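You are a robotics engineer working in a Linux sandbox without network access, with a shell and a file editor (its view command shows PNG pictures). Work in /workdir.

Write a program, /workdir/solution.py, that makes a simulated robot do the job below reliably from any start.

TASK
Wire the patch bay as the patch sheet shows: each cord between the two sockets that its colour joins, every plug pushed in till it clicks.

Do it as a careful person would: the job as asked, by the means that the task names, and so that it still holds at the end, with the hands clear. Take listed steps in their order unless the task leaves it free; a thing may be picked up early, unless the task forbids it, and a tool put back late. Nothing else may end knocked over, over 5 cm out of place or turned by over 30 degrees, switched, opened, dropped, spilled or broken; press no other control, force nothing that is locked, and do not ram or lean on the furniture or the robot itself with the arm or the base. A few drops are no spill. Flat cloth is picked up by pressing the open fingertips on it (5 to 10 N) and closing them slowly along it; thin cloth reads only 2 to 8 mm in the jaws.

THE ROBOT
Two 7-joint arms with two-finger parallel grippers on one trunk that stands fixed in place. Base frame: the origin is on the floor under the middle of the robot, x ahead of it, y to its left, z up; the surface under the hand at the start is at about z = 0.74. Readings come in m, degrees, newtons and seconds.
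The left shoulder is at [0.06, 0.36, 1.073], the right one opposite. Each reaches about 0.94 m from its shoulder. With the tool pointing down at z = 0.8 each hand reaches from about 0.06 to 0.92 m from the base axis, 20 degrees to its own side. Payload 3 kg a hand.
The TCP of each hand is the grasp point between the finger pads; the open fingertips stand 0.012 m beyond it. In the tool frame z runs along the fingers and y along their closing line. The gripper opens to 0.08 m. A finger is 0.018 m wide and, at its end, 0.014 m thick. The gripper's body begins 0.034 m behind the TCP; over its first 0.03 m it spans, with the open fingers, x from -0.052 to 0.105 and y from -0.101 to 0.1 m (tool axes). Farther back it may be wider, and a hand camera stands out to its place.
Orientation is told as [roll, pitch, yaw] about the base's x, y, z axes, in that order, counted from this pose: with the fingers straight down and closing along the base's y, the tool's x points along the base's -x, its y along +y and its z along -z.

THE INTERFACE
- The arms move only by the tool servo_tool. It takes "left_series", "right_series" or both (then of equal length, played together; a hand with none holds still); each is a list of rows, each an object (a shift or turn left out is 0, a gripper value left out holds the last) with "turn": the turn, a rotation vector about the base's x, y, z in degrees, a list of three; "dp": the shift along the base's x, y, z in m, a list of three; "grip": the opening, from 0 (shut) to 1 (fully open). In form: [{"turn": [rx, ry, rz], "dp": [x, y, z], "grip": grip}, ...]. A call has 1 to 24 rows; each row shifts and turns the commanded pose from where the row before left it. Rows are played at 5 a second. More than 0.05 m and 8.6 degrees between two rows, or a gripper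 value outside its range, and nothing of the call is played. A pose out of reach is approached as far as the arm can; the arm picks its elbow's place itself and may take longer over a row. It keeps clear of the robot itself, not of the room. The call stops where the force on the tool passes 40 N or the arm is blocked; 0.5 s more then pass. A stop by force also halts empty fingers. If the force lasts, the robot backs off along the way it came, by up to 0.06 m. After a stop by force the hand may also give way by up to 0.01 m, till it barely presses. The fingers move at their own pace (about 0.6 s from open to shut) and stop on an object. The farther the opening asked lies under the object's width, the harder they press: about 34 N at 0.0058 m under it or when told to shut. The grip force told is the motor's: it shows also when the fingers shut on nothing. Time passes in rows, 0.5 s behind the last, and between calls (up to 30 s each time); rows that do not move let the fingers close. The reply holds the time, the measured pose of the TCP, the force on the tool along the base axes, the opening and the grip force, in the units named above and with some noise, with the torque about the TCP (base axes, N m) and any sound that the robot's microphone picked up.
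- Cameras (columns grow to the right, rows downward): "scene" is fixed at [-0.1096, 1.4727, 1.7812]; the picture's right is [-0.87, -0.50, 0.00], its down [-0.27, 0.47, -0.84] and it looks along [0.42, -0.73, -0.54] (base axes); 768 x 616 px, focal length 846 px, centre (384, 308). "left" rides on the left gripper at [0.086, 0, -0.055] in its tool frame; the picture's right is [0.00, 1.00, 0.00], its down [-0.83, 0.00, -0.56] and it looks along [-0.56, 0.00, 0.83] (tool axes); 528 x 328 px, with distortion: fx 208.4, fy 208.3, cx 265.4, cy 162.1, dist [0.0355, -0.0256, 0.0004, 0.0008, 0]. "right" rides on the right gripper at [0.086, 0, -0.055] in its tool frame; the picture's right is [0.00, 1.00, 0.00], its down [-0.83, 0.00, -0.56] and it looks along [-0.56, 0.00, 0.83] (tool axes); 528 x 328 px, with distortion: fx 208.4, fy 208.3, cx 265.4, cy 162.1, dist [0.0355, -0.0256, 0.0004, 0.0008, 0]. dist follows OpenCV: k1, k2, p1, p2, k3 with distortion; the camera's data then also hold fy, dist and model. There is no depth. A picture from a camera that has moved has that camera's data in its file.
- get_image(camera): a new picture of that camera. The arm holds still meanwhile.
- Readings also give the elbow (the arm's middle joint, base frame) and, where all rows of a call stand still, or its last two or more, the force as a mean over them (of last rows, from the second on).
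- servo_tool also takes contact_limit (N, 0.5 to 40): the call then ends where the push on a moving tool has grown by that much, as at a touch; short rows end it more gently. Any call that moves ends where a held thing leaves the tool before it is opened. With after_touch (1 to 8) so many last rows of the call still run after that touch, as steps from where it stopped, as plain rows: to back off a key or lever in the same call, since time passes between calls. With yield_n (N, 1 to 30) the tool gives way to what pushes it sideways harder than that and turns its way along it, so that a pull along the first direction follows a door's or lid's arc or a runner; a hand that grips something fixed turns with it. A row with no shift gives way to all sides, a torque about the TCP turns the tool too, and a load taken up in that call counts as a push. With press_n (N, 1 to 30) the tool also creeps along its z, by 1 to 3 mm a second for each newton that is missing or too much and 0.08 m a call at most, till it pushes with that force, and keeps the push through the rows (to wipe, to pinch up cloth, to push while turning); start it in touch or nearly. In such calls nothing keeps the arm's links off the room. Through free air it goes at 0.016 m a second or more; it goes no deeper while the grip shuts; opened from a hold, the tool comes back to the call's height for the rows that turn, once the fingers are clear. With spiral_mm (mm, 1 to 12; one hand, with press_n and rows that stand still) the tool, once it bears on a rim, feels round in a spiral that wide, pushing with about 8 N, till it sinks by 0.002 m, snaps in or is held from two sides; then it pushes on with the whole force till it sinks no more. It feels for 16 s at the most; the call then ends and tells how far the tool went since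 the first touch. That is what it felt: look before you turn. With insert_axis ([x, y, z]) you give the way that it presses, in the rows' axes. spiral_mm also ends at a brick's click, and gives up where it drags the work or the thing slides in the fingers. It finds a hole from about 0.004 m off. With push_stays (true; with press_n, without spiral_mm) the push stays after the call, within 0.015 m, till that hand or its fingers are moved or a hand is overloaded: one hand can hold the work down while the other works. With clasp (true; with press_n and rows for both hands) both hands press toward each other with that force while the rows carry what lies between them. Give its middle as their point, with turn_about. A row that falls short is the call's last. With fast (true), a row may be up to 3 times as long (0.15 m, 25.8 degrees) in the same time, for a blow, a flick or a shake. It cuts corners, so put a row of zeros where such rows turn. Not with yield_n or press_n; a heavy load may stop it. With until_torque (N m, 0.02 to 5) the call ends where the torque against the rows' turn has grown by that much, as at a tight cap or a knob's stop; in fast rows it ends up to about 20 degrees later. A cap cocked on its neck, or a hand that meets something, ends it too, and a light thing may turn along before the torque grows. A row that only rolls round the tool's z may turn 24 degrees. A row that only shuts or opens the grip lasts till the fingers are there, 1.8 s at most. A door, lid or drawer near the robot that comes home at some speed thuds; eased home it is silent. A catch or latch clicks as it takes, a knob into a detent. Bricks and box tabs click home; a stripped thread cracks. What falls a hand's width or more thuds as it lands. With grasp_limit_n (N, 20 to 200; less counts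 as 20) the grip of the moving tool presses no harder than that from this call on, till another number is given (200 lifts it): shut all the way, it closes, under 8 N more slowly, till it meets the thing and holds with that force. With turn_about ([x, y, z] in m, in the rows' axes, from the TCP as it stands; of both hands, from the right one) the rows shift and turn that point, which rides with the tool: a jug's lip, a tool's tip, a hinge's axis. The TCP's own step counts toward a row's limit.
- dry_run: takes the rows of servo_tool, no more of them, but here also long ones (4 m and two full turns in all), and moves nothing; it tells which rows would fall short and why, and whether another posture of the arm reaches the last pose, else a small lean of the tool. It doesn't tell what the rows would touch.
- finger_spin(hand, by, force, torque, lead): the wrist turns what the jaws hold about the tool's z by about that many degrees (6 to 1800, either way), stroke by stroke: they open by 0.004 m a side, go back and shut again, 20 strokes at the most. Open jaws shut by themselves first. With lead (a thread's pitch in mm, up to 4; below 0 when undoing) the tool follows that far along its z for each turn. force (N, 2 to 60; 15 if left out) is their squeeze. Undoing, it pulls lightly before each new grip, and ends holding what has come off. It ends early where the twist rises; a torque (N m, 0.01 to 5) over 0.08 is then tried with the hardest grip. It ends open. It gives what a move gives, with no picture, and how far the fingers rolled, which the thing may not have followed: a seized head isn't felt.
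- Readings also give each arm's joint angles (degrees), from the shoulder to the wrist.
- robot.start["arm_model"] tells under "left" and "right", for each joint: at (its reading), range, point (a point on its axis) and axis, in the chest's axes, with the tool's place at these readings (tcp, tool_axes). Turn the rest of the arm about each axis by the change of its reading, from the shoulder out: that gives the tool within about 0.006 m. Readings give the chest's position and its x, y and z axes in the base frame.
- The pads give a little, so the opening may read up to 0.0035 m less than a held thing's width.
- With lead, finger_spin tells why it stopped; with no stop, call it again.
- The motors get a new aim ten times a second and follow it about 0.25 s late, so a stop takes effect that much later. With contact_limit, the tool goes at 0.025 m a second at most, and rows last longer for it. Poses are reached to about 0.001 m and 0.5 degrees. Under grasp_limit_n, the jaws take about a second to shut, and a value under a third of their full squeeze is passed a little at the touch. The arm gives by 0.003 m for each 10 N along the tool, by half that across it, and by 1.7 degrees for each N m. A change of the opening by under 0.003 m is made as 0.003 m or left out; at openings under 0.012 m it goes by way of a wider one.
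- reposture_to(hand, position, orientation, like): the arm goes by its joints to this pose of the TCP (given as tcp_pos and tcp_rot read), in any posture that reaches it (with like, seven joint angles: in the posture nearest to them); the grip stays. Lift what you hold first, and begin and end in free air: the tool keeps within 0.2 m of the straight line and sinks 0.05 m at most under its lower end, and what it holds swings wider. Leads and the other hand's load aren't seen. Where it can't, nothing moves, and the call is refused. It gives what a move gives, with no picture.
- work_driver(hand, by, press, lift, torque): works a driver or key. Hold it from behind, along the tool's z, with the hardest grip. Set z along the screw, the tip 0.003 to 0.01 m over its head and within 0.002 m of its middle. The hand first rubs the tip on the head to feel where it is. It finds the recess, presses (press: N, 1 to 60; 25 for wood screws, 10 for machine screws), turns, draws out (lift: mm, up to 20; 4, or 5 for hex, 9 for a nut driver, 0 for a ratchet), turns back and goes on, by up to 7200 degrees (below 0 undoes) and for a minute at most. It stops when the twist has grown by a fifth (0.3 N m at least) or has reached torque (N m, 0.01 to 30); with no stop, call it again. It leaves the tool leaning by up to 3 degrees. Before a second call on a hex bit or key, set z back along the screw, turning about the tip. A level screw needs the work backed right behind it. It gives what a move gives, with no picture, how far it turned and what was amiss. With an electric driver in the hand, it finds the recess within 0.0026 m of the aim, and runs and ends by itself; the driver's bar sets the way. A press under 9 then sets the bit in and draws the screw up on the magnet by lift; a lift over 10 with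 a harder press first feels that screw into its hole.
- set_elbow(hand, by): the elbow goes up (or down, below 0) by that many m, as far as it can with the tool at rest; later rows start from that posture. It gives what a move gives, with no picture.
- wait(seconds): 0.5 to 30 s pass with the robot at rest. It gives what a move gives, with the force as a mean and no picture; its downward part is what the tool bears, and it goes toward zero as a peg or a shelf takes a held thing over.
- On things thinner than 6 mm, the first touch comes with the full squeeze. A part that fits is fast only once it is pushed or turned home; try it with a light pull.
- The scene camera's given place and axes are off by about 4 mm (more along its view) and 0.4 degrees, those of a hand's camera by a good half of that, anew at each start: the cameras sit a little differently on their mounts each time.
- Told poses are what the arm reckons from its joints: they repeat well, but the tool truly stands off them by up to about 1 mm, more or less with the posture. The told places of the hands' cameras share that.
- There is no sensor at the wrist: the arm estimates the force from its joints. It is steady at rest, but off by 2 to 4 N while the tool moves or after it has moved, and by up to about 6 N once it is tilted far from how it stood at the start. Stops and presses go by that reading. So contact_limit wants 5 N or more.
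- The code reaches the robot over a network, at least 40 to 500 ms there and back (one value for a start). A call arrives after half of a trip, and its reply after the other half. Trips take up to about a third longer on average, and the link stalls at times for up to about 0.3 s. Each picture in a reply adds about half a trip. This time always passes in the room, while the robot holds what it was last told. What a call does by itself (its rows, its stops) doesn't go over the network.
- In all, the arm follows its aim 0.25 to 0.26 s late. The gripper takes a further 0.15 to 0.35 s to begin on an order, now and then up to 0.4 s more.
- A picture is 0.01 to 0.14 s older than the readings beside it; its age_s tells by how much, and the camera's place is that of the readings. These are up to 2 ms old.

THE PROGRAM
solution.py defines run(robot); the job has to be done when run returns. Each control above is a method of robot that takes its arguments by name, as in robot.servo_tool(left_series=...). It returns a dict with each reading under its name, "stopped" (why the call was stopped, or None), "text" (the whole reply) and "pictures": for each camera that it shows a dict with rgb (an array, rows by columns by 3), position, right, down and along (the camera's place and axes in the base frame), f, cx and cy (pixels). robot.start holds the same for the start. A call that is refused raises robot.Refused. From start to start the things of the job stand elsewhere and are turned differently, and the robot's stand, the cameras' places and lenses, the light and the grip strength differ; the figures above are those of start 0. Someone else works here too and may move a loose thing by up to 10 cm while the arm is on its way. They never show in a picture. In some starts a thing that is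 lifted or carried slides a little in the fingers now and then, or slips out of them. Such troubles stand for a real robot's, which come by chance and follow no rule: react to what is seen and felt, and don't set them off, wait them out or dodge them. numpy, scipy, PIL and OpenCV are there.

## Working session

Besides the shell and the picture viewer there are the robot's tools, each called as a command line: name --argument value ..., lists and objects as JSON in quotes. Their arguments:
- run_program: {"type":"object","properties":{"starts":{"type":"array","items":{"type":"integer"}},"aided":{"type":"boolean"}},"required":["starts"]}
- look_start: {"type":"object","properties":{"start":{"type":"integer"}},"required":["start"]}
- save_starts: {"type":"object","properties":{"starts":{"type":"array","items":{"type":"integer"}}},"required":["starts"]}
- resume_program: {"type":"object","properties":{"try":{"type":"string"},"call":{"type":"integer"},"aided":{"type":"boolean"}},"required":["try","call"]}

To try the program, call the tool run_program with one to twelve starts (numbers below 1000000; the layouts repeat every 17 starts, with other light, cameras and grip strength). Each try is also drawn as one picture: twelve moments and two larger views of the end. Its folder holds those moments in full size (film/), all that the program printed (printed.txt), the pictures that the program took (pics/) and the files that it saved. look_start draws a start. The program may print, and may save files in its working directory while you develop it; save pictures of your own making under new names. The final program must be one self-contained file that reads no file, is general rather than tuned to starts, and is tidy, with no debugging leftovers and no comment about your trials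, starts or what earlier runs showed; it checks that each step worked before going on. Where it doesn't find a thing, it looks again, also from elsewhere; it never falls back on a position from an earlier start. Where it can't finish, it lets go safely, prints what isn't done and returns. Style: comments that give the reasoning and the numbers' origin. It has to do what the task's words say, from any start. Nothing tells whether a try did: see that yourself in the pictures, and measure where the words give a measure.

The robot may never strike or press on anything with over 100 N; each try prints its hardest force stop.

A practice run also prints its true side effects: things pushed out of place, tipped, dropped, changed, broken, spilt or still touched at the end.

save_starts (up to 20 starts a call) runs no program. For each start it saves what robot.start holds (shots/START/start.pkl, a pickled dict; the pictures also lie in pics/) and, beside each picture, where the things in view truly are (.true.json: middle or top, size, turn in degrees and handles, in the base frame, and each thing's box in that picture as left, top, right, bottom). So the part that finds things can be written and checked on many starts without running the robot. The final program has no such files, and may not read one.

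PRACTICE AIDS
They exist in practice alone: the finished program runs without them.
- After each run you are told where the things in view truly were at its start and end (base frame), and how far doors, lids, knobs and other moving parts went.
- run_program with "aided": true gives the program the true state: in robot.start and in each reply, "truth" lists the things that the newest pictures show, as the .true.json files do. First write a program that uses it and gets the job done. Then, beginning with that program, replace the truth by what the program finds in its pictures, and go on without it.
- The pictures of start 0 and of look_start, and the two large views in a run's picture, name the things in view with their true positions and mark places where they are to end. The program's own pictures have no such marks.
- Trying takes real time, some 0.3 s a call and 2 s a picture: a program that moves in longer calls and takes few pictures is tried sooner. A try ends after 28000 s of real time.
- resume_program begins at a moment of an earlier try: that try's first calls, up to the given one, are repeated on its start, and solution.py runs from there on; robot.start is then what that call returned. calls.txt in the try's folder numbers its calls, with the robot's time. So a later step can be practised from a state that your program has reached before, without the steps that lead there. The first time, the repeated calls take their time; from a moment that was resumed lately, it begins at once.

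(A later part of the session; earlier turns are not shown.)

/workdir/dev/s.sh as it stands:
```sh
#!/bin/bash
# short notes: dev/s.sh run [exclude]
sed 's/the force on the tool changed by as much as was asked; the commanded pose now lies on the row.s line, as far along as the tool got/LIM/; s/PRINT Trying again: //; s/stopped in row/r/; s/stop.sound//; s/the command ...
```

run_program --starts '[115,132,112,129,111,116,104,106,103,105,109,118]'

```text
start 115: the program ran to its end; ended at 1296 s after 488 calls; force stops 0; side effects: none; picture: runs/028_start115/film.png
truly, at the start (base frame, m): green patch cord middle [0.51, 0.327, 0.743]; green cord plug middle [0.396, 0.284, 0.747], turned 93.0 degrees; green cord plug middle [0.41, 0.324, 0.747], turned 72.0 degrees; red patch cord middle [0.753, 0.504, 0.743]; red cord plug middle [0.626, 0.486, 0.747], turned -92.0 degrees; red cord plug middle [0.627, 0.528, 0.747], turned 89.0 degrees; white patch cord middle [0.681, 0.6, 0.743]; white cord plug middle [0.554, 0.586, 0.747], turned 87.0 degrees; white cord plug middle [0.557, 0.628, 0.747], turned -94.0 degrees; blue patch cord middle [0.609, -0.092, 0.746]; blue cord plug middle [0.491, -0.063, 0.747], turned -105.0 degrees; blue cord plug middle [0.5, -0.022, 0.747], turned -110.0 degrees; orange patch cord middle [0.544, -0.114, 0.744]; orange cord plug middle [0.434, -0.176, 0.747], turned 82.0 degrees; orange cord plug middle [0.419, -0.141, 0.747], turned 112.0 degrees; yellow patch cord middle [0.486, -0.191, 0.745]
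truly, at the end (base frame, m): green patch cord middle [0.669, 0.138, 0.849]; green cord plug middle [0.582, 0.085, 0.796], turned -25.0 degrees; green cord plug middle [0.638, 0.171, 0.796], turned -78.0 degrees; red patch cord middle [0.599, 0.255, 0.918]; red cord plug middle [0.638, 0.3, 0.796], turned -85.0 degrees; red cord plug middle [0.582, 0.214, 0.796], turned 81.0 degrees; white patch cord middle [0.663, 0.021, 0.853]; white cord plug middle [0.582, -0.001, 0.796], turned 12.0 degrees; white cord plug middle [0.638, 0.085, 0.796], turned 163.0 degrees; blue patch cord middle [0.657, 0.212, 0.88]; blue cord plug middle [0.638, 0.128, 0.796], turned 49.0 degrees; blue cord plug middle [0.582, 0.257, 0.796], turned -38.0 degrees; orange patch cord middle [0.635, 0.077, 0.911]; orange cord plug middle [0.638, -0.001, 0.796], turned 102.0 degrees; orange cord plug middle [0.582, 0.128, 0.796], turned -57.0 degrees; yellow patch cord middle [0.628, 0.268, 0.916]
All cords are wired.

start 132: the program ran to its end; ended at 1478 s after 557 calls; force stops 0; side effects: none; picture: runs/028_start132/film.png
truly, at the start (base frame, m): green patch cord middle [0.509, 0.328, 0.743]; green cord plug middle [0.396, 0.284, 0.747], turned 93.0 degrees; green cord plug middle [0.41, 0.324, 0.747], turned 72.0 degrees; red patch cord middle [0.753, 0.504, 0.743]; red cord plug middle [0.626, 0.486, 0.747], turned -92.0 degrees; red cord plug middle [0.627, 0.528, 0.747], turned 89.0 degrees; white patch cord middle [0.681, 0.6, 0.743]; white cord plug middle [0.554, 0.586, 0.747], turned 87.0 degrees; white cord plug middle [0.557, 0.628, 0.747], turned -94.0 degrees; blue patch cord middle [0.609, -0.092, 0.746]; blue cord plug middle [0.491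, -0.063, 0.747], turned -105.0 degrees; blue cord plug middle [0.5, -0.022, 0.747], turned -110.0 degrees; orange patch cord middle [0.544, -0.114, 0.744]; orange cord plug middle [0.434, -0.176, 0.747], turned 82.0 degrees; orange cord plug middle [0.419, -0.141, 0.747], turned 112.0 degrees; yellow patch cord middle [0.486, -0.191, 0.745]
truly, at the end (base frame, m): green patch cord middle [0.669, 0.138, 0.849]; green cord plug middle [0.582, 0.086, 0.796], turned -6.0 degrees; green cord plug middle [0.638, 0.171, 0.796], turned -80.0 degrees; red patch cord middle [0.598, 0.255, 0.918]; red cord plug middle [0.638, 0.301, 0.796], turned -85.0 degrees; red cord plug middle [0.582, 0.215, 0.796], turned 82.0 degrees; white patch cord middle [0.664, 0.021, 0.856]; white cord plug middle [0.582, 0.0, 0.796], turned 11.0 degrees; white cord plug middle [0.638, 0.086, 0.795], turned 167.0 degrees; blue patch cord middle [0.658, 0.213, 0.869]; blue cord plug middle [0.638, 0.128, 0.796], turned 62.0 degrees; blue cord plug middle [0.582, 0.257, 0.796], turned -58.0 degrees; orange patch cord middle [0.637, 0.077, 0.909]; orange cord plug middle [0.638, -0.001, 0.796], turned 126.0 degrees; orange cord plug middle [0.582, 0.128, 0.796], turned -77.0 degrees; yellow patch cord middle [0.632, 0.265, 0.914]
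All cords are wired.

start 112: the program ran to its end; ended at 1415 s after 577 calls; force stops 0; side effects: none; picture: runs/028_start112/film.png
truly, at the start (base frame, m): green patch cord middle [0.552, 0.133, 0.743]; green cord plug middle [0.438, 0.073, 0.747], turned -100.0 degrees; green cord plug middle [0.437, 0.115, 0.747], turned -89.0 degrees; red patch cord middle [0.792, 0.329, 0.743]; red cord plug middle [0.669, 0.295, 0.747], turned -84.0 degrees; red cord plug middle [0.665, 0.336, 0.747], turned 97.0 degrees; white patch cord middle [0.696, 0.401, 0.743]; white cord plug middle [0.568, 0.401, 0.747], turned 81.0 degrees; white cord plug middle [0.575, 0.442, 0.747], turned -100.0 degrees; blue patch cord middle [0.693, -0.324, 0.744]; blue cord plug middle [0.561, -0.323, 0.747], turned 83.0 degrees; blue cord plug middle [0.577, -0.284, 0.747], turned 84.0 degrees; orange patch cord middle [0.716, -0.375, 0.744]; orange cord plug middle [0.597, -0.424, 0.747], turned 104.0 degrees; orange cord plug middle [0.59, -0.385, 0.747], turned 101.0 degrees; yellow patch cord middle [0.556, -0.372, 0.743]
truly, at the end (base frame, m): green patch cord middle [0.655, -0.068, 0.914]; green cord plug middle [0.688, -0.029, 0.796], turned -131.0 degrees; green cord plug middle [0.632, -0.115, 0.796], turned -24.0 degrees; red patch cord middle [0.637, 0.063, 0.915]; red cord plug middle [0.688, 0.1, 0.796], turned -123.0 degrees; red cord plug middle [0.632, 0.014, 0.796], turned 90.0 degrees; white patch cord middle [0.677, -0.162, 0.918]; white cord plug middle [0.632, -0.201, 0.796], turned 11.0 degrees; white cord plug middle [0.688, -0.115, 0.796], turned -112.0 degrees; blue patch cord middle [0.688, -0.006, 0.91]; blue cord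 plug middle [0.632, 0.057, 0.796], turned -114.0 degrees; blue cord plug middle [0.688, -0.072, 0.796], turned -98.0 degrees; orange patch cord middle [0.627, -0.151, 0.906]; orange cord plug middle [0.632, -0.072, 0.796], turned -78.0 degrees; orange cord plug middle [0.688, -0.201, 0.796], turned 111.0 degrees; yellow patch cord middle [0.656, 0.049, 0.913]
All cords are wired.

start 129: the program ran to its end; ended at 1213 s after 494 calls; force stops 0; side effects: none; picture: runs/028_start129/film.png
truly, at the start (base frame, m): green patch cord middle [0.552, 0.133, 0.743]; green cord plug middle [0.438, 0.073, 0.747], turned -100.0 degrees; green cord plug middle [0.437, 0.115, 0.747], turned -89.0 degrees; red patch cord middle [0.792, 0.329, 0.743]; red cord plug middle [0.669, 0.295, 0.747], turned -84.0 degrees; red cord plug middle [0.665, 0.336, 0.747], turned 97.0 degrees; white patch cord middle [0.696, 0.401, 0.743]; white cord plug middle [0.568, 0.401, 0.747], turned 81.0 degrees; white cord plug middle [0.575, 0.442, 0.747], turned -100.0 degrees; blue patch cord middle [0.693, -0.324, 0.744]; blue cord plug middle [0.561, -0.323, 0.747], turned 83.0 degrees; blue cord plug middle [0.577, -0.284, 0.747], turned 84.0 degrees; orange patch cord middle [0.716, -0.375, 0.744]; orange cord plug middle [0.597, -0.424, 0.747], turned 104.0 degrees; orange cord plug middle [0.59, -0.385, 0.747], turned 101.0 degrees; yellow patch cord middle [0.556, -0.372, 0.743]
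truly, at the end (base frame, m): green patch cord middle [0.65, -0.062, 0.911]; green cord plug middle [0.688, -0.029, 0.796], turned -160.0 degrees; green cord plug middle [0.632, -0.115, 0.796], turned -1.0 degrees; red patch cord middle [0.684, 0.04, 0.913]; red cord plug middle [0.632, 0.014, 0.796], turned 76.0 degrees; red cord plug middle [0.688, 0.1, 0.795], turned -112.0 degrees; white patch cord middle [0.715, -0.179, 0.864]; white cord plug middle [0.632, -0.201, 0.796], turned 4.0 degrees; white cord plug middle [0.688, -0.115, 0.796], turned -177.0 degrees; blue patch cord middle [0.683, -0.001, 0.912]; blue cord plug middle [0.632, 0.057, 0.796], turned -117.0 degrees; blue cord plug middle [0.688, -0.072, 0.796], turned -107.0 degrees; orange patch cord middle [0.672, -0.13, 0.915]; orange cord plug middle [0.688, -0.201, 0.796], turned 125.0 degrees; orange cord plug middle [0.632, -0.072, 0.796], turned -82.0 degrees; yellow patch cord middle [0.68, 0.101, 0.914]
All cords are wired.

start 111: the program ran to its end; ended at 1429 s after 594 calls; force stops 0; side effects: none; picture: runs/028_start111/film.png
truly, at the start (base frame, m): green patch cord middle [0.563, 0.183, 0.743]; green cord plug middle [0.447, 0.132, 0.747], turned 106.0 degrees; green cord plug middle [0.437, 0.164, 0.747], turned -76.0 degrees; red patch cord middle [0.532, 0.214, 0.746]; red cord plug middle [0.4, 0.232, 0.747], turned -104.0 degrees; red cord plug middle [0.424, 0.274, 0.747], turned -106.0 degrees; white patch cord middle [0.546, 0.346, 0.743]; white cord plug middle [0.421, 0.319, 0.747], turned 93.0 degrees; white cord plug middle [0.419, 0.361, 0.747], turned -88.0 degrees; blue patch cord middle [0.566, -0.212, 0.776]; blue cord plug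 middle [0.463, -0.263, 0.747], turned 112.0 degrees; blue cord plug middle [0.447, -0.224, 0.747], turned 112.0 degrees; orange patch cord middle [0.752, -0.336, 0.743]; orange cord plug middle [0.626, -0.356, 0.747], turned -91.0 degrees; orange cord plug middle [0.626, -0.314, 0.747], turned 90.0 degrees; yellow patch cord middle [0.53, -0.531, 0.743]
truly, at the end (base frame, m): green patch cord middle [0.661, -0.095, 0.882]; green cord plug middle [0.582, -0.114, 0.796], turned -8.0 degrees; green cord plug middle [0.638, -0.029, 0.796], turned -157.0 degrees; red patch cord middle [0.574, 0.073, 0.835]; red cord plug middle [0.638, 0.1, 0.796], turned -52.0 degrees; red cord plug middle [0.582, 0.014, 0.796], turned -35.0 degrees; white patch cord middle [0.603, -0.135, 0.914]; white cord plug middle [0.638, -0.115, 0.796], turned -168.0 degrees; white cord plug middle [0.582, -0.201, 0.796], turned 25.0 degrees; blue patch cord middle [0.6, -0.055, 0.837]; blue cord plug middle [0.638, -0.072, 0.796], turned -54.0 degrees; blue cord plug middle [0.582, 0.057, 0.796], turned -148.0 degrees; orange patch cord middle [0.642, -0.119, 0.905]; orange cord plug middle [0.638, -0.201, 0.796], turned 123.0 degrees; orange cord plug middle [0.582, -0.072, 0.796], turned -82.0 degrees; yellow patch cord middle [0.607, 0.014, 0.869]
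All cords are wired.

start 116: the program ran to its end; ended at 1639 s after 621 calls; force stops 0; side effects: none; picture: runs/028_start116/film.png
truly, at the start (base frame, m): green patch cord middle [0.642, 0.283, 0.743]; green cord plug middle [0.554, 0.191, 0.747], turned 129.0 degrees; green cord plug middle [0.53, 0.223, 0.747], turned 126.0 degrees; red patch cord middle [0.547, 0.269, 0.744]; red cord plug middle [0.429, 0.221, 0.747], turned 102.0 degrees; red cord plug middle [0.419, 0.262, 0.747], turned 102.0 degrees; white patch cord middle [0.511, 0.422, 0.743]; white cord plug middle [0.404, 0.352, 0.747], turned 115.0 degrees; white cord plug middle [0.387, 0.39, 0.747], turned -67.0 degrees; blue patch cord middle [0.575, -0.258, 0.744]; blue cord plug middle [0.474, -0.241, 0.747], turned -78.0 degrees; blue cord plug middle [0.466, -0.2, 0.747], turned 101.0 degrees; orange patch cord middle [0.698, -0.395, 0.743]; orange cord plug middle [0.572, -0.416, 0.747], turned -90.0 degrees; orange cord plug middle [0.571, -0.374, 0.747], turned 91.0 degrees; yellow patch cord middle [0.494, -0.472, 0.743]
truly, at the end (base frame, m): green patch cord middle [0.635, -0.068, 0.84]; green cord plug middle [0.582, -0.115, 0.795], turned -38.0 degrees; green cord plug middle [0.638, -0.029, 0.796], turned 148.0 degrees; red patch cord middle [0.594, 0.058, 0.918]; red cord plug middle [0.638, 0.1, 0.796], turned -123.0 degrees; red cord plug middle [0.582, 0.014, 0.795], turned 103.0 degrees; white patch cord middle [0.641, -0.178, 0.905]; white cord plug middle [0.582, -0.201, 0.796], turned 5.0 degrees; white cord plug middle [0.638, -0.115, 0.796], turned 165.0 degrees; blue patch cord middle [0.65, 0.0, 0.857]; blue cord plug middle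 [0.582, 0.057, 0.796], turned -155.0 degrees; blue cord plug middle [0.638, -0.072, 0.796], turned -39.0 degrees; orange patch cord middle [0.582, -0.153, 0.909]; orange cord plug middle [0.582, -0.072, 0.796], turned -82.0 degrees; orange cord plug middle [0.638, -0.201, 0.796], turned 103.0 degrees; yellow patch cord middle [0.608, 0.043, 0.911]
All cords are wired.

start 104: the program ran to its end; ended at 1860 s after 716 calls; force stops 0; side effects: pb yellow b is still touched; picture: runs/028_start104/film.png
truly, at the start (base frame, m): green patch cord middle [0.558, 0.333, 0.745]; green cord plug middle [0.434, 0.291, 0.747], turned 100.0 degrees; green cord plug middle [0.435, 0.332, 0.747], turned 100.0 degrees; red patch cord middle [0.656, 0.411, 0.752]; red cord plug middle [0.53, 0.4, 0.747], turned -83.0 degrees; red cord plug middle [0.536, 0.443, 0.747], turned -107.0 degrees; white patch cord middle [0.516, 0.396, 0.745]; white cord plug middle [0.39, 0.413, 0.747], turned -105.0 degrees; white cord plug middle [0.402, 0.453, 0.747], turned -107.0 degrees; blue patch cord middle [0.51, -0.158, 0.743]; blue cord plug middle [0.384, -0.14, 0.747], turned -108.0 degrees; blue cord plug middle [0.396, -0.1, 0.747], turned 73.0 degrees; orange patch cord middle [0.604, -0.231, 0.743]; orange cord plug middle [0.493, -0.294, 0.747], turned -70.0 degrees; orange cord plug middle [0.478, -0.255, 0.747], turned 111.0 degrees; yellow patch cord middle [0.751, -0.37, 0.743]
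truly, at the end (base frame, m): green patch cord middle [0.586, 0.047, 0.913]; green cord plug middle [0.638, 0.071, 0.796], turned 157.0 degrees; green cord plug middle [0.582, -0.015, 0.796], turned 58.0 degrees; red patch cord middle [0.617, 0.379, 0.745]; red cord plug middle [0.506, 0.435, 0.747], turned 71.0 degrees; red cord plug middle [0.528, 0.463, 0.75], turned -79.0 degrees; white patch cord middle [0.647, -0.086, 0.897]; white cord plug middle [0.582, -0.101, 0.796], turned 3.0 degrees; white cord plug middle [0.638, -0.015, 0.796], turned 166.0 degrees; blue patch cord middle [0.599, 0.083, 0.914]; blue cord plug middle [0.582, 0.157, 0.796], turned 21.0 degrees; blue cord plug middle [0.638, 0.028, 0.796], turned -159.0 degrees; orange patch cord middle [0.606, -0.233, 0.743]; orange cord plug middle [0.498, -0.305, 0.747], turned -64.0 degrees; orange cord plug middle [0.491, -0.278, 0.747], turned 125.0 degrees; yellow patch cord middle [0.395, 0.045, 0.994]
aborted

start 106: the program ran to its end; ended at 1474 s after 510 calls; force stops 0; side effects: none; picture: runs/028_start106/film.png
truly, at the start (base frame, m): green patch cord middle [0.56, 0.218, 0.745]; green cord plug middle [0.455, 0.142, 0.747], turned -72.0 degrees; green cord plug middle [0.442, 0.182, 0.747], turned -73.0 degrees; red patch cord middle [0.582, 0.274, 0.743]; red cord plug middle [0.457, 0.303, 0.747], turned -114.0 degrees; red cord plug middle [0.474, 0.342, 0.747], turned 68.0 degrees; white patch cord middle [0.557, 0.501, 0.743]; white cord plug middle [0.456, 0.423, 0.747], turned 119.0 degrees; white cord plug middle [0.436, 0.46, 0.747], turned -63.0 degrees; blue patch cord middle [0.551, -0.217, 0.743]; blue cord plug middle [0.432, -0.232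, 0.747], turned -79.0 degrees; blue cord plug middle [0.424, -0.191, 0.747], turned 101.0 degrees; orange patch cord middle [0.573, -0.319, 0.743]; orange cord plug middle [0.451, -0.355, 0.747], turned -83.0 degrees; orange cord plug middle [0.446, -0.313, 0.747], turned 98.0 degrees; yellow patch cord middle [0.568, -0.485, 0.743]
truly, at the end (base frame, m): green patch cord middle [0.587, 0.0, 0.911]; green cord plug middle [0.638, 0.021, 0.796], turned 107.0 degrees; green cord plug middle [0.582, -0.064, 0.796], turned 97.0 degrees; red patch cord middle [0.586, 0.115, 0.915]; red cord plug middle [0.638, 0.15, 0.796], turned -123.0 degrees; red cord plug middle [0.582, 0.065, 0.796], turned 83.0 degrees; white patch cord middle [0.637, -0.122, 0.912]; white cord plug middle [0.582, -0.151, 0.796], turned 4.0 degrees; white cord plug middle [0.638, -0.065, 0.796], turned -152.0 degrees; blue patch cord middle [0.585, 0.03, 0.905]; blue cord plug middle [0.582, 0.107, 0.796], turned 0.0 degrees; blue cord plug middle [0.638, -0.022, 0.796], turned 166.0 degrees; orange patch cord middle [0.584, -0.102, 0.911]; orange cord plug middle [0.582, -0.022, 0.796], turned -82.0 degrees; orange cord plug middle [0.638, -0.151, 0.796], turned 102.0 degrees; yellow patch cord middle [0.609, 0.094, 0.911]
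All cords are wired.

start 103: the program ran to its end; ended at 1877 s after 687 calls; force stops 0; side effects: none; picture: runs/028_start103/film.png
truly, at the start (base frame, m): green patch cord middle [0.592, 0.329, 0.743]; green cord plug middle [0.476, 0.275, 0.747], turned 106.0 degrees; green cord plug middle [0.465, 0.316, 0.747], turned -76.0 degrees; red patch cord middle [0.773, 0.409, 0.743]; red cord plug middle [0.645, 0.417, 0.747], turned -104.0 degrees; red cord plug middle [0.655, 0.458, 0.747], turned 77.0 degrees; white patch cord middle [0.747, 0.565, 0.743]; white cord plug middle [0.621, 0.542, 0.747], turned 92.0 degrees; white cord plug middle [0.621, 0.584, 0.747], turned -90.0 degrees; blue patch cord middle [0.588, -0.091, 0.744]; blue cord plug middle [0.512, -0.072, 0.747], turned -66.0 degrees; blue cord plug middle [0.494, -0.033, 0.747], turned 115.0 degrees; orange patch cord middle [0.635, -0.228, 0.743]; orange cord plug middle [0.515, -0.179, 0.747], turned 56.0 degrees; orange cord plug middle [0.541, -0.144, 0.747], turned 63.0 degrees; yellow patch cord middle [0.668, -0.215, 0.746]
truly, at the end (base frame, m): green patch cord middle [0.681, 0.059, 0.914]; green cord plug middle [0.632, 0.036, 0.796], turned 41.0 degrees; green cord plug middle [0.688, 0.122, 0.796], turned -100.0 degrees; red patch cord middle [0.61, 0.231, 0.888]; red cord plug middle [0.688, 0.251, 0.796], turned -130.0 degrees; red cord plug middle [0.632, 0.165, 0.796], turned 57.0 degrees; white patch cord middle [0.706, -0.026, 0.879]; white cord plug middle [0.632, -0.05, 0.796], turned -57.0 degrees; white cord plug middle [0.688, 0.035, 0.796], turned 157.0 degrees; blue patch cord middle [0.631, 0.098, 0.835]; blue cord plug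 middle [0.688, 0.079, 0.796], turned -44.0 degrees; blue cord plug middle [0.632, 0.207, 0.796], turned -146.0 degrees; orange patch cord middle [0.678, 0.02, 0.915]; orange cord plug middle [0.688, -0.051, 0.796], turned 90.0 degrees; orange cord plug middle [0.632, 0.079, 0.796], turned -50.0 degrees; yellow patch cord middle [0.665, 0.196, 0.911]
All cords are wired.

start 105: the program ran to its end; ended at 1506 s after 605 calls; force stops 0; side effects: none; picture: runs/028_start105/film.png
truly, at the start (base frame, m): green patch cord middle [0.703, 0.161, 0.744]; green cord plug middle [0.579, 0.139, 0.747], turned -114.0 degrees; green cord plug middle [0.596, 0.178, 0.747], turned -114.0 degrees; red patch cord middle [0.69, 0.292, 0.743]; red cord plug middle [0.575, 0.237, 0.747], turned -74.0 degrees; red cord plug middle [0.563, 0.277, 0.747], turned 107.0 degrees; white patch cord middle [0.654, 0.388, 0.743]; white cord plug middle [0.528, 0.364, 0.747], turned 92.0 degrees; white cord plug middle [0.527, 0.406, 0.747], turned -89.0 degrees; blue patch cord middle [0.632, -0.269, 0.743]; blue cord plug middle [0.523, -0.301, 0.747], turned -63.0 degrees; blue cord plug middle [0.504, -0.264, 0.747], turned 117.0 degrees; orange patch cord middle [0.768, -0.425, 0.743]; orange cord plug middle [0.64, -0.419, 0.747], turned -102.0 degrees; orange cord plug middle [0.649, -0.378, 0.747], turned 79.0 degrees; yellow patch cord middle [0.657, -0.422, 0.744]
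truly, at the end (base frame, m): green patch cord middle [0.748, -0.083, 0.813]; green cord plug middle [0.682, -0.115, 0.796], turned 117.0 degrees; green cord plug middle [0.738, -0.029, 0.796], turned -132.0 degrees; red patch cord middle [0.738, 0.038, 0.91]; red cord plug middle [0.682, 0.015, 0.796], turned 82.0 degrees; red cord plug middle [0.738, 0.1, 0.796], turned -102.0 degrees; white patch cord middle [0.727, -0.161, 0.918]; white cord plug middle [0.682, -0.201, 0.795], turned 4.0 degrees; white cord plug middle [0.738, -0.115, 0.796], turned -107.0 degrees; blue patch cord middle [0.766, 0.008, 0.877]; blue cord plug middle [0.738, -0.072, 0.796], turned 127.0 degrees; blue cord plug middle [0.682, 0.057, 0.796], turned 24.0 degrees; orange patch cord middle [0.684, -0.147, 0.911]; orange cord plug middle [0.682, -0.072, 0.796], turned -97.0 degrees; orange cord plug middle [0.738, -0.201, 0.796], turned 123.0 degrees; yellow patch cord middle [0.732, 0.102, 0.912]
All cords are wired.

start 109: the program ran to its end; ended at 1630 s after 665 calls; force stops 0; side effects: none; picture: runs/028_start109/film.png
truly, at the start (base frame, m): green patch cord middle [0.663, 0.37, 0.743]; green cord plug middle [0.537, 0.348, 0.747], turned 6.0 degrees; green cord plug middle [0.537, 0.389, 0.748], turned -96.0 degrees; red patch cord middle [0.54, 0.352, 0.744]; red cord plug middle [0.416, 0.384, 0.747], turned -113.0 degrees; red cord plug middle [0.432, 0.422, 0.747], turned -113.0 degrees; white patch cord middle [0.581, 0.559, 0.743]; white cord plug middle [0.457, 0.527, 0.747], turned 96.0 degrees; white cord plug middle [0.454, 0.569, 0.747], turned -86.0 degrees; blue patch cord middle [0.672, -0.19, 0.743]; blue cord plug middle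 [0.545, -0.187, 0.747], turned 85.0 degrees; blue cord plug middle [0.551, -0.147, 0.747], turned 78.0 degrees; orange patch cord middle [0.712, -0.262, 0.743]; orange cord plug middle [0.582, -0.269, 0.747], turned 91.0 degrees; orange cord plug middle [0.591, -0.234, 0.747], turned -96.0 degrees; yellow patch cord middle [0.516, -0.277, 0.743]
truly, at the end (base frame, m): green patch cord middle [0.646, 0.088, 0.827]; green cord plug middle [0.582, 0.036, 0.796], turned 65.0 degrees; green cord plug middle [0.638, 0.122, 0.796], turned 146.0 degrees; red patch cord middle [0.654, 0.182, 0.888]; red cord plug middle [0.582, 0.165, 0.796], turned 53.0 degrees; red cord plug middle [0.638, 0.251, 0.796], turned 173.0 degrees; white patch cord middle [0.668, -0.026, 0.875]; white cord plug middle [0.582, -0.05, 0.796], turned 11.0 degrees; white cord plug middle [0.638, 0.036, 0.796], turned -120.0 degrees; blue patch cord middle [0.664, 0.167, 0.876]; blue cord plug middle [0.638, 0.078, 0.796], turned 108.0 degrees; blue cord plug middle [0.582, 0.208, 0.796], turned -50.0 degrees; orange patch cord middle [0.634, 0.023, 0.912]; orange cord plug middle [0.638, -0.051, 0.796], turned 99.0 degrees; orange cord plug middle [0.582, 0.078, 0.796], turned -65.0 degrees; yellow patch cord middle [0.659, 0.239, 0.812]
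All cords are wired.

start 118: the program ran to its end; ended at 1486 s after 547 calls; force stops 1, the hardest at 40 N; side effects: none; picture: runs/028_start118/film.png
truly, at the start (base frame, m): green patch cord middle [0.57, 0.209, 0.743]; green cord plug middle [0.443, 0.18, 0.747], turned 84.0 degrees; green cord plug middle [0.449, 0.222, 0.747], turned -98.0 degrees; red patch cord middle [0.649, 0.309, 0.743]; red cord plug middle [0.528, 0.272, 0.747], turned 102.0 degrees; red cord plug middle [0.52, 0.309, 0.747], turned 96.0 degrees; white patch cord middle [0.621, 0.34, 0.746]; white cord plug middle [0.509, 0.409, 0.747], turned 49.0 degrees; white cord plug middle [0.559, 0.453, 0.747], turned 37.0 degrees; blue patch cord middle [0.587, -0.188, 0.745]; blue cord plug middle [0.499, -0.166, 0.747], turned -74.0 degrees; blue cord plug middle [0.488, -0.125, 0.747], turned 106.0 degrees; orange patch cord middle [0.564, -0.281, 0.743]; orange cord plug middle [0.46, -0.355, 0.747], turned -64.0 degrees; orange cord plug middle [0.442, -0.317, 0.747], turned 116.0 degrees; yellow patch cord middle [0.694, -0.43, 0.743]
truly, at the end (base frame, m): green patch cord middle [0.632, 0.013, 0.875]; green cord plug middle [0.688, 0.021, 0.796], turned -159.0 degrees; green cord plug middle [0.632, -0.065, 0.796], turned -21.0 degrees; red patch cord middle [0.683, 0.089, 0.912]; red cord plug middle [0.632, 0.064, 0.796], turned 98.0 degrees; red cord plug middle [0.688, 0.15, 0.795], turned -114.0 degrees; white patch cord middle [0.691, -0.128, 0.906]; white cord plug middle [0.632, -0.151, 0.796], turned 3.0 degrees; white cord plug middle [0.688, -0.065, 0.796], turned 167.0 degrees; blue patch cord middle [0.622, 0.037, 0.843];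 blue cord plug middle [0.632, 0.107, 0.796], turned -28.0 degrees; blue cord plug middle [0.688, -0.022, 0.796], turned 129.0 degrees; orange patch cord middle [0.632, -0.102, 0.91]; orange cord plug middle [0.632, -0.022, 0.796], turned -84.0 degrees; orange cord plug middle [0.688, -0.151, 0.796], turned 103.0 degrees; yellow patch cord middle [0.681, 0.152, 0.912]
All cords are wired.
```

```bash
cd /workdir && cp -r src old/src_028 && W=190 dev/s.sh 028_start104
```

```text
#37 t57 pick green (0.85, 0.789) [0.443 0.293 0.747] left [-169.3 -24.0 0] -66 0.028 1.07 None False 1 False
#57 t103 take right [156.0 75.2 -9.3] -74 0.019 2.07
#70 t151 plan green (0, 3) left 67.5 -65.9 True 2.15
#98 t192    r 5 (left hand): LIM None
#98 t192 ease [-9.3 -0.500 -11.9]
#99 t200 press 10 r 2 (left hand): it sank and bears again, or is held from two sides;  [0.002 0 -0 3.0 0.500 3.5] None
#104 t208 push 0 0.011 (1.8, -0.2, -0.4) r 11 (left hand): LIM 
#115 t242 plan green (1, 5) right 165 -74 False 1.45
#120 t249 ease [-0.100 -0.200 -16.6]
#125 t259 push 0 -0.0015 (0.1, -1.8, 4.6) r 18 (right hand): LIM snap
#139 t292 pick blue (0.814, 0.803) [0.393 -0.143 0.747] left [-197.3 -24.0 0] -66 0.028 0.84 None False 0 False
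#159 t336 the blue plug was not seen hanging still.
#180 t398 take right [-78.9 59.4 -4.6] -58 0.014 4.53
#194 t452 plan blue (0, 4) right -60 -58 False 1.43
#205 t470 push 0 -0.0025 (-0.2, 0.2, -1.4) r 19 (right hand): LIM snap
#211 t497 plan blue (1, 1) left -158 -66.1 False 1.63
#217 t507 push 0 -0.0015 (0.3, 2, -0.8) r 18 (left hand): LIM snap
#231 t540 pick white (0.881, 0.859) [0.398 0.395 0.747] left [-190.4 -24.0 0] -66 0.028 1.11 None False 1 False
#252 t588 take right [-73.8 69.2 1.3] -66 0.016 3.26
#265 t641 plan white (0, 5) right -67.5 -66 True 2.08
#287 t672 ease [-5.2 -0.200 -20.5]
#292 t682 push 0 -0.0015 (0.3, -0.9, -0.5) r 19 (right hand): LIM snap
#298 t712 plan white (1, 7) left -165 -65.6 False 1.09
#311 t732 push 0 016 (1, 1.6, -0.9) r 19 (left hand): LIM snap
#325 t766 pick yellow (0.726, 0.716) [0.634 -0.392 0.747] right [201.8 -24.0 0] -66 0.028 0.777 None False 0 False
#346 t809 take left [93.2 67.8 3.5] -66 0.016 3.53
#358 t862 plan yellow (0, 1) left 75 -66 True 2.08
#367 t876 push 0 0.0095 (1.5, 1.6, 2.3) r 12 (left hand): LIM 
#372 t882 push 1 0.0085 (1.4, 1, 0.5) r 12 (left hand): LIM 
#377 t896 press 30 r 2 (left hand): it sank and bears again, or is held from two sides;  [0 -0.001 -0 -1.7 0.300 -1.2] None
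#389 t918 feel [5.2 -0.600 -12.1] [5.0 -0.500 0]
#393 t924 feel [-2.7 4.5 -12.2] [-13.5 0 -9.5]
#395 t928 feel [-2.4 -4.2 -12.2] [-13.5 0 -9.5]
#402 t946    r 5 (left hand): LIM None
#402 t946 ease [-12.9 -0.300 -15.1]
#403 t963 press 10 None [0.005 -0.001 -0.001 -0.200 -0.500 0.100] None
#407 t971    r 4 (left hand): LIM None
#407 t971 ease [-12.0 -0.400 -16.4]
#408 t988 press 10 None [0.004 -0.003 -0.001 -0.300 -0.600 -0.400] None
#412 t995    r 5 (left hand): LIM None
#412 t995 ease [-11.8 -0.400 -17.5]
#413 t1012 press 10 None [0.004 -0.004 -0.001 -0.500 -0.300 -0.700] None
#417 t1016 the left hand missed the yellow plug.
#440 t1098 the yellow plug was not seen hanging still.
#461 t1158 the yellow plug was not seen hanging still.
#486 t1218 pick yellow (0.703, 0.67) [0.427 -0.065 0.750] right [212.4 -4.5 -14.8] -74 0.028 0.951 None False 1 False
#512 t1290 take left [90.3 54.0 18.2] -58 0.017 5.06
#523 t1320    r 7 (right hand): LIM None
#523 t1320 short right [0.384 -0.078 1.1 177.3 14.0 -0.400] [0.399 -0.099 1.1 180.0 20.0 0] [35.0 -27.3 8.5 145.2 -7.4 51.9 -130.4]
#542 t1380 the yellow cord hangs in the hand's way.
#563 t1437 the yellow cord hangs in the hand's way.
#584 t1499 the yellow cord hangs in the hand's way.
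#605 t1559 the yellow cord hangs in the hand's way.
#630 t1621 pick yellow (0.698, 0.663) [0.401 -0.093 0.747] right [154.1 -16.0 0] -74 0.028 0.622 None False 0 False
#653 t1680 the yellow cord hangs in the hand's way.
#674 t1741 the yellow cord hangs in the hand's way.
#695 t1798 the yellow cord hangs in the hand's way.
#716 t1860 the yellow cord hangs in the hand's way.
#716 t1860 real 4062 s
```

```bash
cd /workdir && for r in runs/028_*; do n=$(basename $r); echo "== $n"; grep -E "PRINT|stray|snag|pulled|examine|stop/sound" $r/notes.txt | grep -v "examine False () ()" | cut -c1-170; done 2>&1 | grep -v "All cords"
```

```text
== 028_start103
#90 t222   stop/sound None snap
#124 t310 PRINT Trying again: the blue cord hangs in the hand's way.
#146 t376 PRINT Trying again: the blue cord hangs in the hand's way.
#210 t586   stop/sound stopped in row 5 (left hand): the held thing left the tool; the commanded pose is now the measured one thud
#210 t586 PRINT Trying again: the right hand did not arrive (stopped in row 5 (left hand): the held thing left the tool; the commanded pose is now the measured one).
#259 t736   stop/sound stopped in row 5 (right hand): the force on the tool changed by as much as was asked; the commanded pose now lies on the row's line, as far along a
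#347 t978   stop/sound None snap
#370 t1040   stop/sound None snap
#455 t1270   stop/sound None snap
#495 t1371 PRINT Trying again: the red plug slipped out of the right hand.
#552 t1532   stop/sound stopped in row 6 (left hand): the force on the tool changed by as much as was asked; the commanded pose now lies on the row's line, as far along a
#557 t1543   stop/sound None snap
#569 t1584   stop/sound None snap
== 028_start104
#98 t192   stop/sound stopped in row 5 (left hand): the force on the tool changed by as much as was asked; the commanded pose now lies on the row's line, as far along as 
#109 t217   stop/sound None snap
#159 t336 PRINT Trying again: the blue plug was not seen hanging still.
#402 t946   stop/sound stopped in row 5 (left hand): the force on the tool changed by as much as was asked; the commanded pose now lies on the row's line, as far along as
#407 t971   stop/sound stopped in row 4 (left hand): the force on the tool changed by as much as was asked; the commanded pose now lies on the row's line, as far along as
#412 t995   stop/sound stopped in row 5 (left hand): the force on the tool changed by as much as was asked; the commanded pose now lies on the row's line, as far along as
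#417 t1016 PRINT Trying again: the left hand missed the yellow plug.
#440 t1098 PRINT Trying again: the yellow plug was not seen hanging still.
#461 t1158 PRINT Trying again: the yellow plug was not seen hanging still.
#523 t1320   stop/sound stopped in row 7 (right hand): the force on the tool changed by as much as was asked; the commanded pose now lies on the row's line, as far along 
#523 t1320 PRINT Trying again: the right hand did not arrive (stopped in row 7 (right hand): the force on the tool changed by as much as was asked; the commanded pose now
#542 t1380 PRINT Trying again: the yellow cord hangs in the hand's way.
#563 t1437 PRINT Trying again: the yellow cord hangs in the hand's way.
#584 t1499 PRINT Trying again: the yellow cord hangs in the hand's way.
#605 t1559 PRINT Trying again: the yellow cord hangs in the hand's way.
#653 t1680 PRINT Trying again: the yellow cord hangs in the hand's way.
#674 t1741 PRINT Trying again: the yellow cord hangs in the hand's way.
#695 t1798 PRINT Trying again: the yellow cord hangs in the hand's way.
#716 t1860 PRINT Trying again: the yellow cord hangs in the hand's way.
== 028_start105
#151 t318   stop/sound stopped in row 6 (right hand): the force on the tool changed by as much as was asked; the commanded pose now lies on the row's line, as far along a
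#156 t340 PRINT Trying again: the right hand missed the green plug.
#171 t374   stop/sound None pop
#328 t764   stop/sound None snap
#385 t907   stop/sound None snap
#396 t947   stop/sound None snap
#467 t1130   stop/sound None snap
#588 t1465   stop/sound None snap
== 028_start106
#67 t149   stop/sound stopped in row 7 (left hand): the held thing left the tool; the commanded pose is now the measured one None
#232 t633   stop/sound stopped in row 3 (right hand): the held thing left the tool; the commanded pose is now the measured one None
#232 t633 PRINT Trying again: the left hand did not arrive (stopped in row 3 (right hand): the held thing left the tool; the commanded pose is now the measured one).
#275 t776   stop/sound None snap
#355 t1026   stop/sound None snap
#493 t1430   stop/sound None snap
== 028_start109
#329 t762   stop/sound stopped in row 10 (right hand): the force on the tool changed by as much as was asked; the commanded pose now lies on the row's line, as far along 
#329 t762 PRINT Trying again: the right hand did not arrive (stopped in row 10 (right hand): the force on the tool changed by as much as was asked; the commanded pose now
#330 t766   stop/sound stopped in row 5 (right hand): the force on the tool changed by as much as was asked; the commanded pose now lies on the row's line, as far along a
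#335 t797   stop/sound None thud
#352 t842 PRINT Trying again: the yellow plug was not seen hanging still.
#422 t1028   stop/sound None snap
#440 t1069   stop/sound stopped in row 6 (left hand): the force on the tool changed by as much as was asked; the commanded pose now lies on the row's line, as far along a
#440 t1069 PRINT Trying again: the fingers met something on their way to the red plug.
#476 t1140 PRINT Trying again: the red plug was not seen hanging still.
#648 t1593   stop/sound None snap
== 028_start111
#91 t177   stop/sound None snap
#167 t362 PRINT Trying again: the blue plug was not seen hanging still.
#269 t610 PRINT Trying again: the white plug was not seen hanging still.
#407 t937   stop/sound None snap
#517 t1225   stop/sound None snap
#565 t1354   stop/sound None snap
== 028_start112
#195 t456   stop/sound None snap
#331 t772   stop/sound stopped in row 10 (left hand): the held thing left the tool; the commanded pose is now the measured one thud
#331 t772 PRINT Trying again: the right hand did not arrive (stopped in row 10 (left hand): the held thing left the tool; the commanded pose is now the measured one).
#363 t858   stop/sound stopped in row 2 (left hand): the held thing left the tool; the commanded pose is now the measured one None
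#363 t858 PRINT Trying again: the right hand did not arrive (stopped in row 2 (left hand): the held thing left the tool; the commanded pose is now the measured one).
#406 t986   stop/sound None snap
#417 t1025   stop/sound None snap
#487 t1197   stop/sound None snap
#542 t1327   stop/sound stopped in row 5 (right hand): the force on the tool changed by as much as was asked; the commanded pose now lies on the row's line, as far along 
#560 t1378   stop/sound None snap
== 028_start115
#199 t478   stop/sound None snap
#269 t664   stop/sound None snap
#350 t904   stop/sound None snap
#400 t1047   stop/sound None snap
== 028_start116
#74 t169 stray right [0.3996 -0.1504 0.9296 180.1 20.3 -0.4000] ([0.3996 -0.1504 0.9500 178.0 7.1 0.0000], [0.3654 -0.1504 1.2 178.0 -6.0 0.0000], [0.3483 -0.0982 1.2 215
#74 t169 PRINT Trying again: the right arm's joints would throw it off its way.
#74 t169 stray right [0.3996 -0.1504 0.9296 180.1 20.3 -0.4000] ([0.3996 -0.1504 0.9500 178.0 7.1 0.0000], [0.3564 -0.1504 1.2 178.0 -6.0 0.0000], [0.3348 -0.0525 1.2 177
#74 t169 PRINT Trying again: the right arm's joints would throw it off its way.
#74 t169 stray right [0.3996 -0.1504 0.9296 180.1 20.3 -0.4000] ([0.3996 -0.1504 0.9500 178.0 7.1 0.0000], [0.3596 -0.1504 1.2 178.0 -6.0 0.0000], [0.3397 -0.0819 1.2 200
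#74 t169 PRINT Trying again: the right arm's joints would throw it off its way.
#74 t169 stray right [0.3996 -0.1504 0.9296 180.1 20.3 -0.4000] ([0.3996 -0.1504 0.9500 178.0 7.1 0.0000], [0.3584 -0.1504 1.2 170.9 -6.0 0.0000], [0.3377 -0.0342 1.2 163
#74 t169 PRINT Trying again: the right arm's joints would throw it off its way.
#114 t264 PRINT Trying again: the green cord hangs in the hand's way.
#135 t324 PRINT Trying again: the green cord hangs in the hand's way.
#194 t498   stop/sound None snap
#252 t650 PRINT Trying again: the blue cord hangs in the hand's way.
#321 t842   stop/sound None snap
#378 t991   stop/sound None snap
#536 t1420   stop/sound None snap
#585 t1557   stop/sound None snap
== 028_start118
#137 t326 PRINT Trying again: the blue cord hangs in the hand's way.
#461 t1248   stop/sound stopped in row 7 (right hand): the force on the tool passed its limit at 40 N (the readings are from after the stop); the commanded pose is now th
#466 t1258   stop/sound None snap
== 028_start129
#98 t199   stop/sound stopped in row 6 (right hand): the force on the tool changed by as much as was asked; the commanded pose now lies on the row's line, as far along as
#103 t209   stop/sound None snap
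#268 t614   stop/sound None snap
#289 t666   stop/sound None snap
#408 t974   stop/sound None snap
#477 t1174   stop/sound None snap
== 028_start132
#76 t171   stop/sound None snap
#267 t686   stop/sound None snap
#327 t846   stop/sound stopped in row 6 (left hand): the held thing left the tool; the commanded pose is now the measured one thud
#327 t846 PRINT Trying again: the right hand did not arrive (stopped in row 6 (left hand): the held thing left the tool; the commanded pose is now the measured one).
```

```bash
cd /workdir && sed -n '/#346 /,/#420 /p' runs/028_start104/notes.txt | cut -c1-200; cat dev/lv.py | head -40; sed -n 355,420p runs/028_start104/calls.txt | cut -c1-120 | grep -n image
```

```text
#346 t809 hanging (([1.8 -6.3 -11.1], [-0.0221 -0.0325 -0.9992], 0.761))
#346 t809 hanging (([1.9 -6.3 -11.1], [-0.0235 -0.0300 -0.9993], 0.766))
#346 t809 take left [93.2 67.8 3.5] -66 0.0167 3.53
#351 t821 grip 0.0133
#358 t862 plan yellow (0, 1) left 75 -66 True 2.08
#362 t867 peck [0.8000 -0.6000 -16.8] 1 [0.5000 0.0000 0.0000]
#365 t872 grip 0.0129
#367 t876 push 0 0.00905 (1.5, 1.6, 2.3) stopped in row 12 (left hand): the force on the tool changed by as much as was asked; the commanded pose now lies on the row's line, as far along as the tool g
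#370 t879 grip 0.0129
#372 t882 push 1 0.00855 (1.4, 1, 0.5) stopped in row 12 (left hand): the force on the tool changed by as much as was asked; the commanded pose now lies on the row's line, as far along as the tool got
#375 t886 grip 0.0129
#377 t896 press 30 stopped in row 2 (left hand): it sank and bears again, or is held from two sides; the commanded pose is now the measured one [0.0001 -0.0012 -0.0007 -1.7 0.3000 -1.2] None
#380 t900 grip 0.0129
#389 t918 feel [5.2 -0.6000 -12.1] [5.0 -0.5000 0.0000]
#393 t924 feel [-2.7 4.5 -12.2] [-13.5 0.0000 -9.5]
#395 t928 feel [-2.4 -4.2 -12.2] [-13.5 0.0000 -9.5]
#401 t945 peck [-13.2 -0.3000 -15.1] 1 [-13.0 0.0000 -10.0]
#402 t946   stop/sound stopped in row 5 (left hand): the force on the tool changed by as much as was asked; the commanded pose now lies on the row's line, as far along as the tool got None
#402 t946 ease [-12.9 -0.3000 -15.1]
#403 t963 press 10 None [0.0053 -0.0014 -0.0013 -0.2000 -0.5000 0.1000] None
#406 t969 peck [-12.7 -0.0000 -16.4] 1 [-13.0 0.0000 -10.0]
#407 t971   stop/sound stopped in row 4 (left hand): the force on the tool changed by as much as was asked; the commanded pose now lies on the row's line, as far along as the tool got None
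#407 t971 ease [-12.0 -0.4000 -16.4]
#408 t988 press 10 None [0.0045 -0.0039 -0.0010 -0.3000 -0.6000 -0.4000] None
#411 t994 peck [-12.3 -0.5000 -17.5] 1 [-12.5 -0.5000 -10.0]
#412 t995   stop/sound stopped in row 5 (left hand): the force on the tool changed by as much as was asked; the commanded pose now lies on the row's line, as far along as the tool got None
#412 t995 ease [-11.8 -0.4000 -17.5]
#413 t1012 press 10 None [0.0044 -0.0048 -0.0012 -0.5000 -0.3000 -0.7000] None
#416 t1016 grip 0
#417 t1016 PRINT Trying again: the left hand missed the yellow plug.
#440 t1098 hanging (([122.3 69.8 26.3], [-0.1933 0.6579 -0.7279], 0.466))
#440 t1098 hanging (([128.7 70.6 25.2], [0.0577 0.3232 -0.9446], 0.47))
#440 t1098 PRINT Trying again: the yellow plug was not seen hanging still.
#461 t1158 hanging (([124.7 69.8 27.7], [0.0937 0.1423 -0.9854], 0.578))
#461 t1158 hanging (([124.6 69.8 27.7], [0.0936 0.1395 -0.9858], 0.588))
#461 t1158 PRINT Trying again: the yellow plug was not seen hanging still.
#486 t1218 pick yellow (0.703, 0.67) [0.4272 -0.0650 0.7505] right [212.4 -4.5 -14.8] -74 0.028 0.951 None False 1 False
#489 t1228 close 0.687 [-2.7 -0.5822 0.0008] 2.61
#492 t1234 grip 0.0129
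#512 t1290 hanging (([-13.1 31.1 -12.1], [-0.0317 0.0534 -0.9981], 0.739))
#512 t1290 hanging (([-13.2 31.5 -12.1], [-0.0328 0.0568 -0.9978], 0.733))
#512 t1290 take left [90.3 54.0 18.2] -58 0.0173 5.06
#519 t1304 grip 0.0133
#523 t1320   stop/sound stopped in row 7 (right hand): the force on the tool changed by as much as was asked; the commanded pose now lies on the row's line, as far along as the tool got None
#523 t1320 short right [0.3848 -0.0787 1.1 177.3 14.0 -0.4000] [0.3998 -0.0997 1.1 180.0 20.0 0.0000] [35.0 -27.3 8.5 145.2 -7.4 51.9 -130.4]
#523 t1320 PRINT Trying again: the right hand did not arrive (stopped in row 7 (right hand): the force on the tool changed by as much as was asked; the commanded pose now lies on the row's line, as fa
#542 t1380 hanging (([-38.9 28.1 -17.1], [-0.2583 -0.3273 -0.9090], 0.624))
#542 t1380 hanging (([-38.8 28.1 -17.2], [-0.2568 -0.3285 -0.9089], 0.627))
#542 t1380 PRINT Trying again: the yellow cord hangs in the hand's way.
#563 t1437 hanging (([-47.1 11.6 -16.9], [-0.1082 -0.4004 -0.9099], 0.598))
#563 t1437 hanging (([-47.0 11.7 -16.6], [-0.1042 -0.3983 -0.9113], 0.597))
#563 t1437 PRINT Trying again: the yellow cord hangs in the hand's way.
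#584 t1499 hanging (([-31.5 37.4 -18.0], [-0.3418 -0.2571 -0.9039], 0.615))
#584 t1499 hanging (([-31.6 37.4 -18.1], [-0.3409 -0.2562 -0.9045], 0.621))
#584 t1499 PRINT Trying again: the yellow cord hangs in the hand's way.
#605 t1559 hanging (([-42.7 22.5 -17.5], [-0.2062 -0.3622 -0.9090], 0.598))
#605 t1559 hanging (([-42.7 22.5 -17.6], [-0.2065 -0.3637 -0.9083], 0.605))
#605 t1559 PRINT Trying again: the yellow cord hangs in the hand's way.
#630 t1621 pick yellow (0.698, 0.663) [0.4014 -0.0935 0.7470] right [154.1 -16.0 0.0001] -74 0.028 0.622 None False 0 False
#633 t1630 close 0.659 [-2.3 0.7209 0.0003] 0.461
#636 t1635 grip 0.0129
#653 t1680 hanging (([-23.0 54.3 -22.4], [-0.4258 -0.0621 -0.9027], 0.641))
#653 t1680 hanging (([-22.9 54.3 -22.5], [-0.4202 -0.0636 -0.9052], 0.64))
#653 t1680 PRINT Trying again: the yellow cord hangs in the hand's way.
#674 t1741 hanging (([-42.6 40.7 -21.5], [-0.3650 -0.2227 -0.9040], 0.617))
#674 t1741 hanging (([-42.4 40.6 -21.7], [-0.3686 -0.2191 -0.9034], 0.621))
#674 t1741 PRINT Trying again: the yellow cord hangs in the hand's way.
#695 t1798 hanging (([-54.9 19.8 -21.4], [-0.2457 -0.3407 -0.9075], 0.598))
#695 t1798 hanging (([-54.7 19.1 -22.1], [-0.2488 -0.3409 -0.9066], 0.604))
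#695 t1798 PRINT Trying again: the yellow cord hangs in the hand's way.
#716 t1860 hanging (([-31.2 49.6 -23.0], [-0.4099 -0.1275 -0.9032], 0.619))
#716 t1860 hanging (([-31.1 49.6 -23.2], [-0.4017 -0.1293 -0.9066], 0.612))
#716 t1860 PRINT Trying again: the yellow cord hangs in the hand's way.
#716 t1860 real 4062 s
# lv.py run i,j,k|a-b cols [scale]
from data import *
L=Log(sys.argv[1]); idx=[]
for t in sys.argv[2].split(','):
    idx+=L.pics(*map(int,t.split('-'))) if '-' in t else [min(L.pics(),key=lambda i:abs(i-int(t)+0.1))]
k=float(sys.argv[4]) if len(sys.argv)>4 else 1; ims=[]
for i in idx:
    c,p=L.pic(i); im=p['rgb']
    if c=='scene':
        q=(np.array([float(os.environ.get("X",0.62)),L.reading(i)['left_tcp_pos'][1]*0+float(os.environ.get('Y',0)),float(os.environ.get("Z",0.85))])-p['position']); u=p['cx']+p['f']*q@p['right']/(q@p['along']); v=p['cy']+p['f']*q@p['down']/(q@p['along'])
        z=p['f']/(q@p['along'])*0.75/528
        im=cv2.warpAffine(im,np.array([[z,0,u-264*z],[0,z,v-164*z]]),(528,328),flags=cv2.WARP_INVERSE_MAP|cv2.INTER_CUBIC)
    im=np.clip(im*(135/np.percentile(im,60)),0,255).astype(np.uint8) if np.percentile(im,60)<110 and np.percentile(im,60)>60 else im
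    im=cv2.resize(im,None,fx=k,fy=k,interpolation=cv2.INTER_CUBIC if k>1 else cv2.INTER_AREA)
    cv2.putText(im,f"{i} {c} {L.tags.get(i,{}).get('tag','')}",(5,18),0,0.6,(255,255,0),2); ims.append(im)
save('m',tile(ims,int(sys.argv[3])))
5:359 862.4 s get_image
6:360 862.6 s get_image
12:366 872.4 s get_image
17:371 879.3 s get_image
22:376 886.3 s get_image
27:381 900.4 s get_image
29:383 905.5 s get_image
30:384 905.7 s get_image
44:398 938.8 s get_image
45:399 939.0 s get_image
63:417 1016.4 s get_image
```

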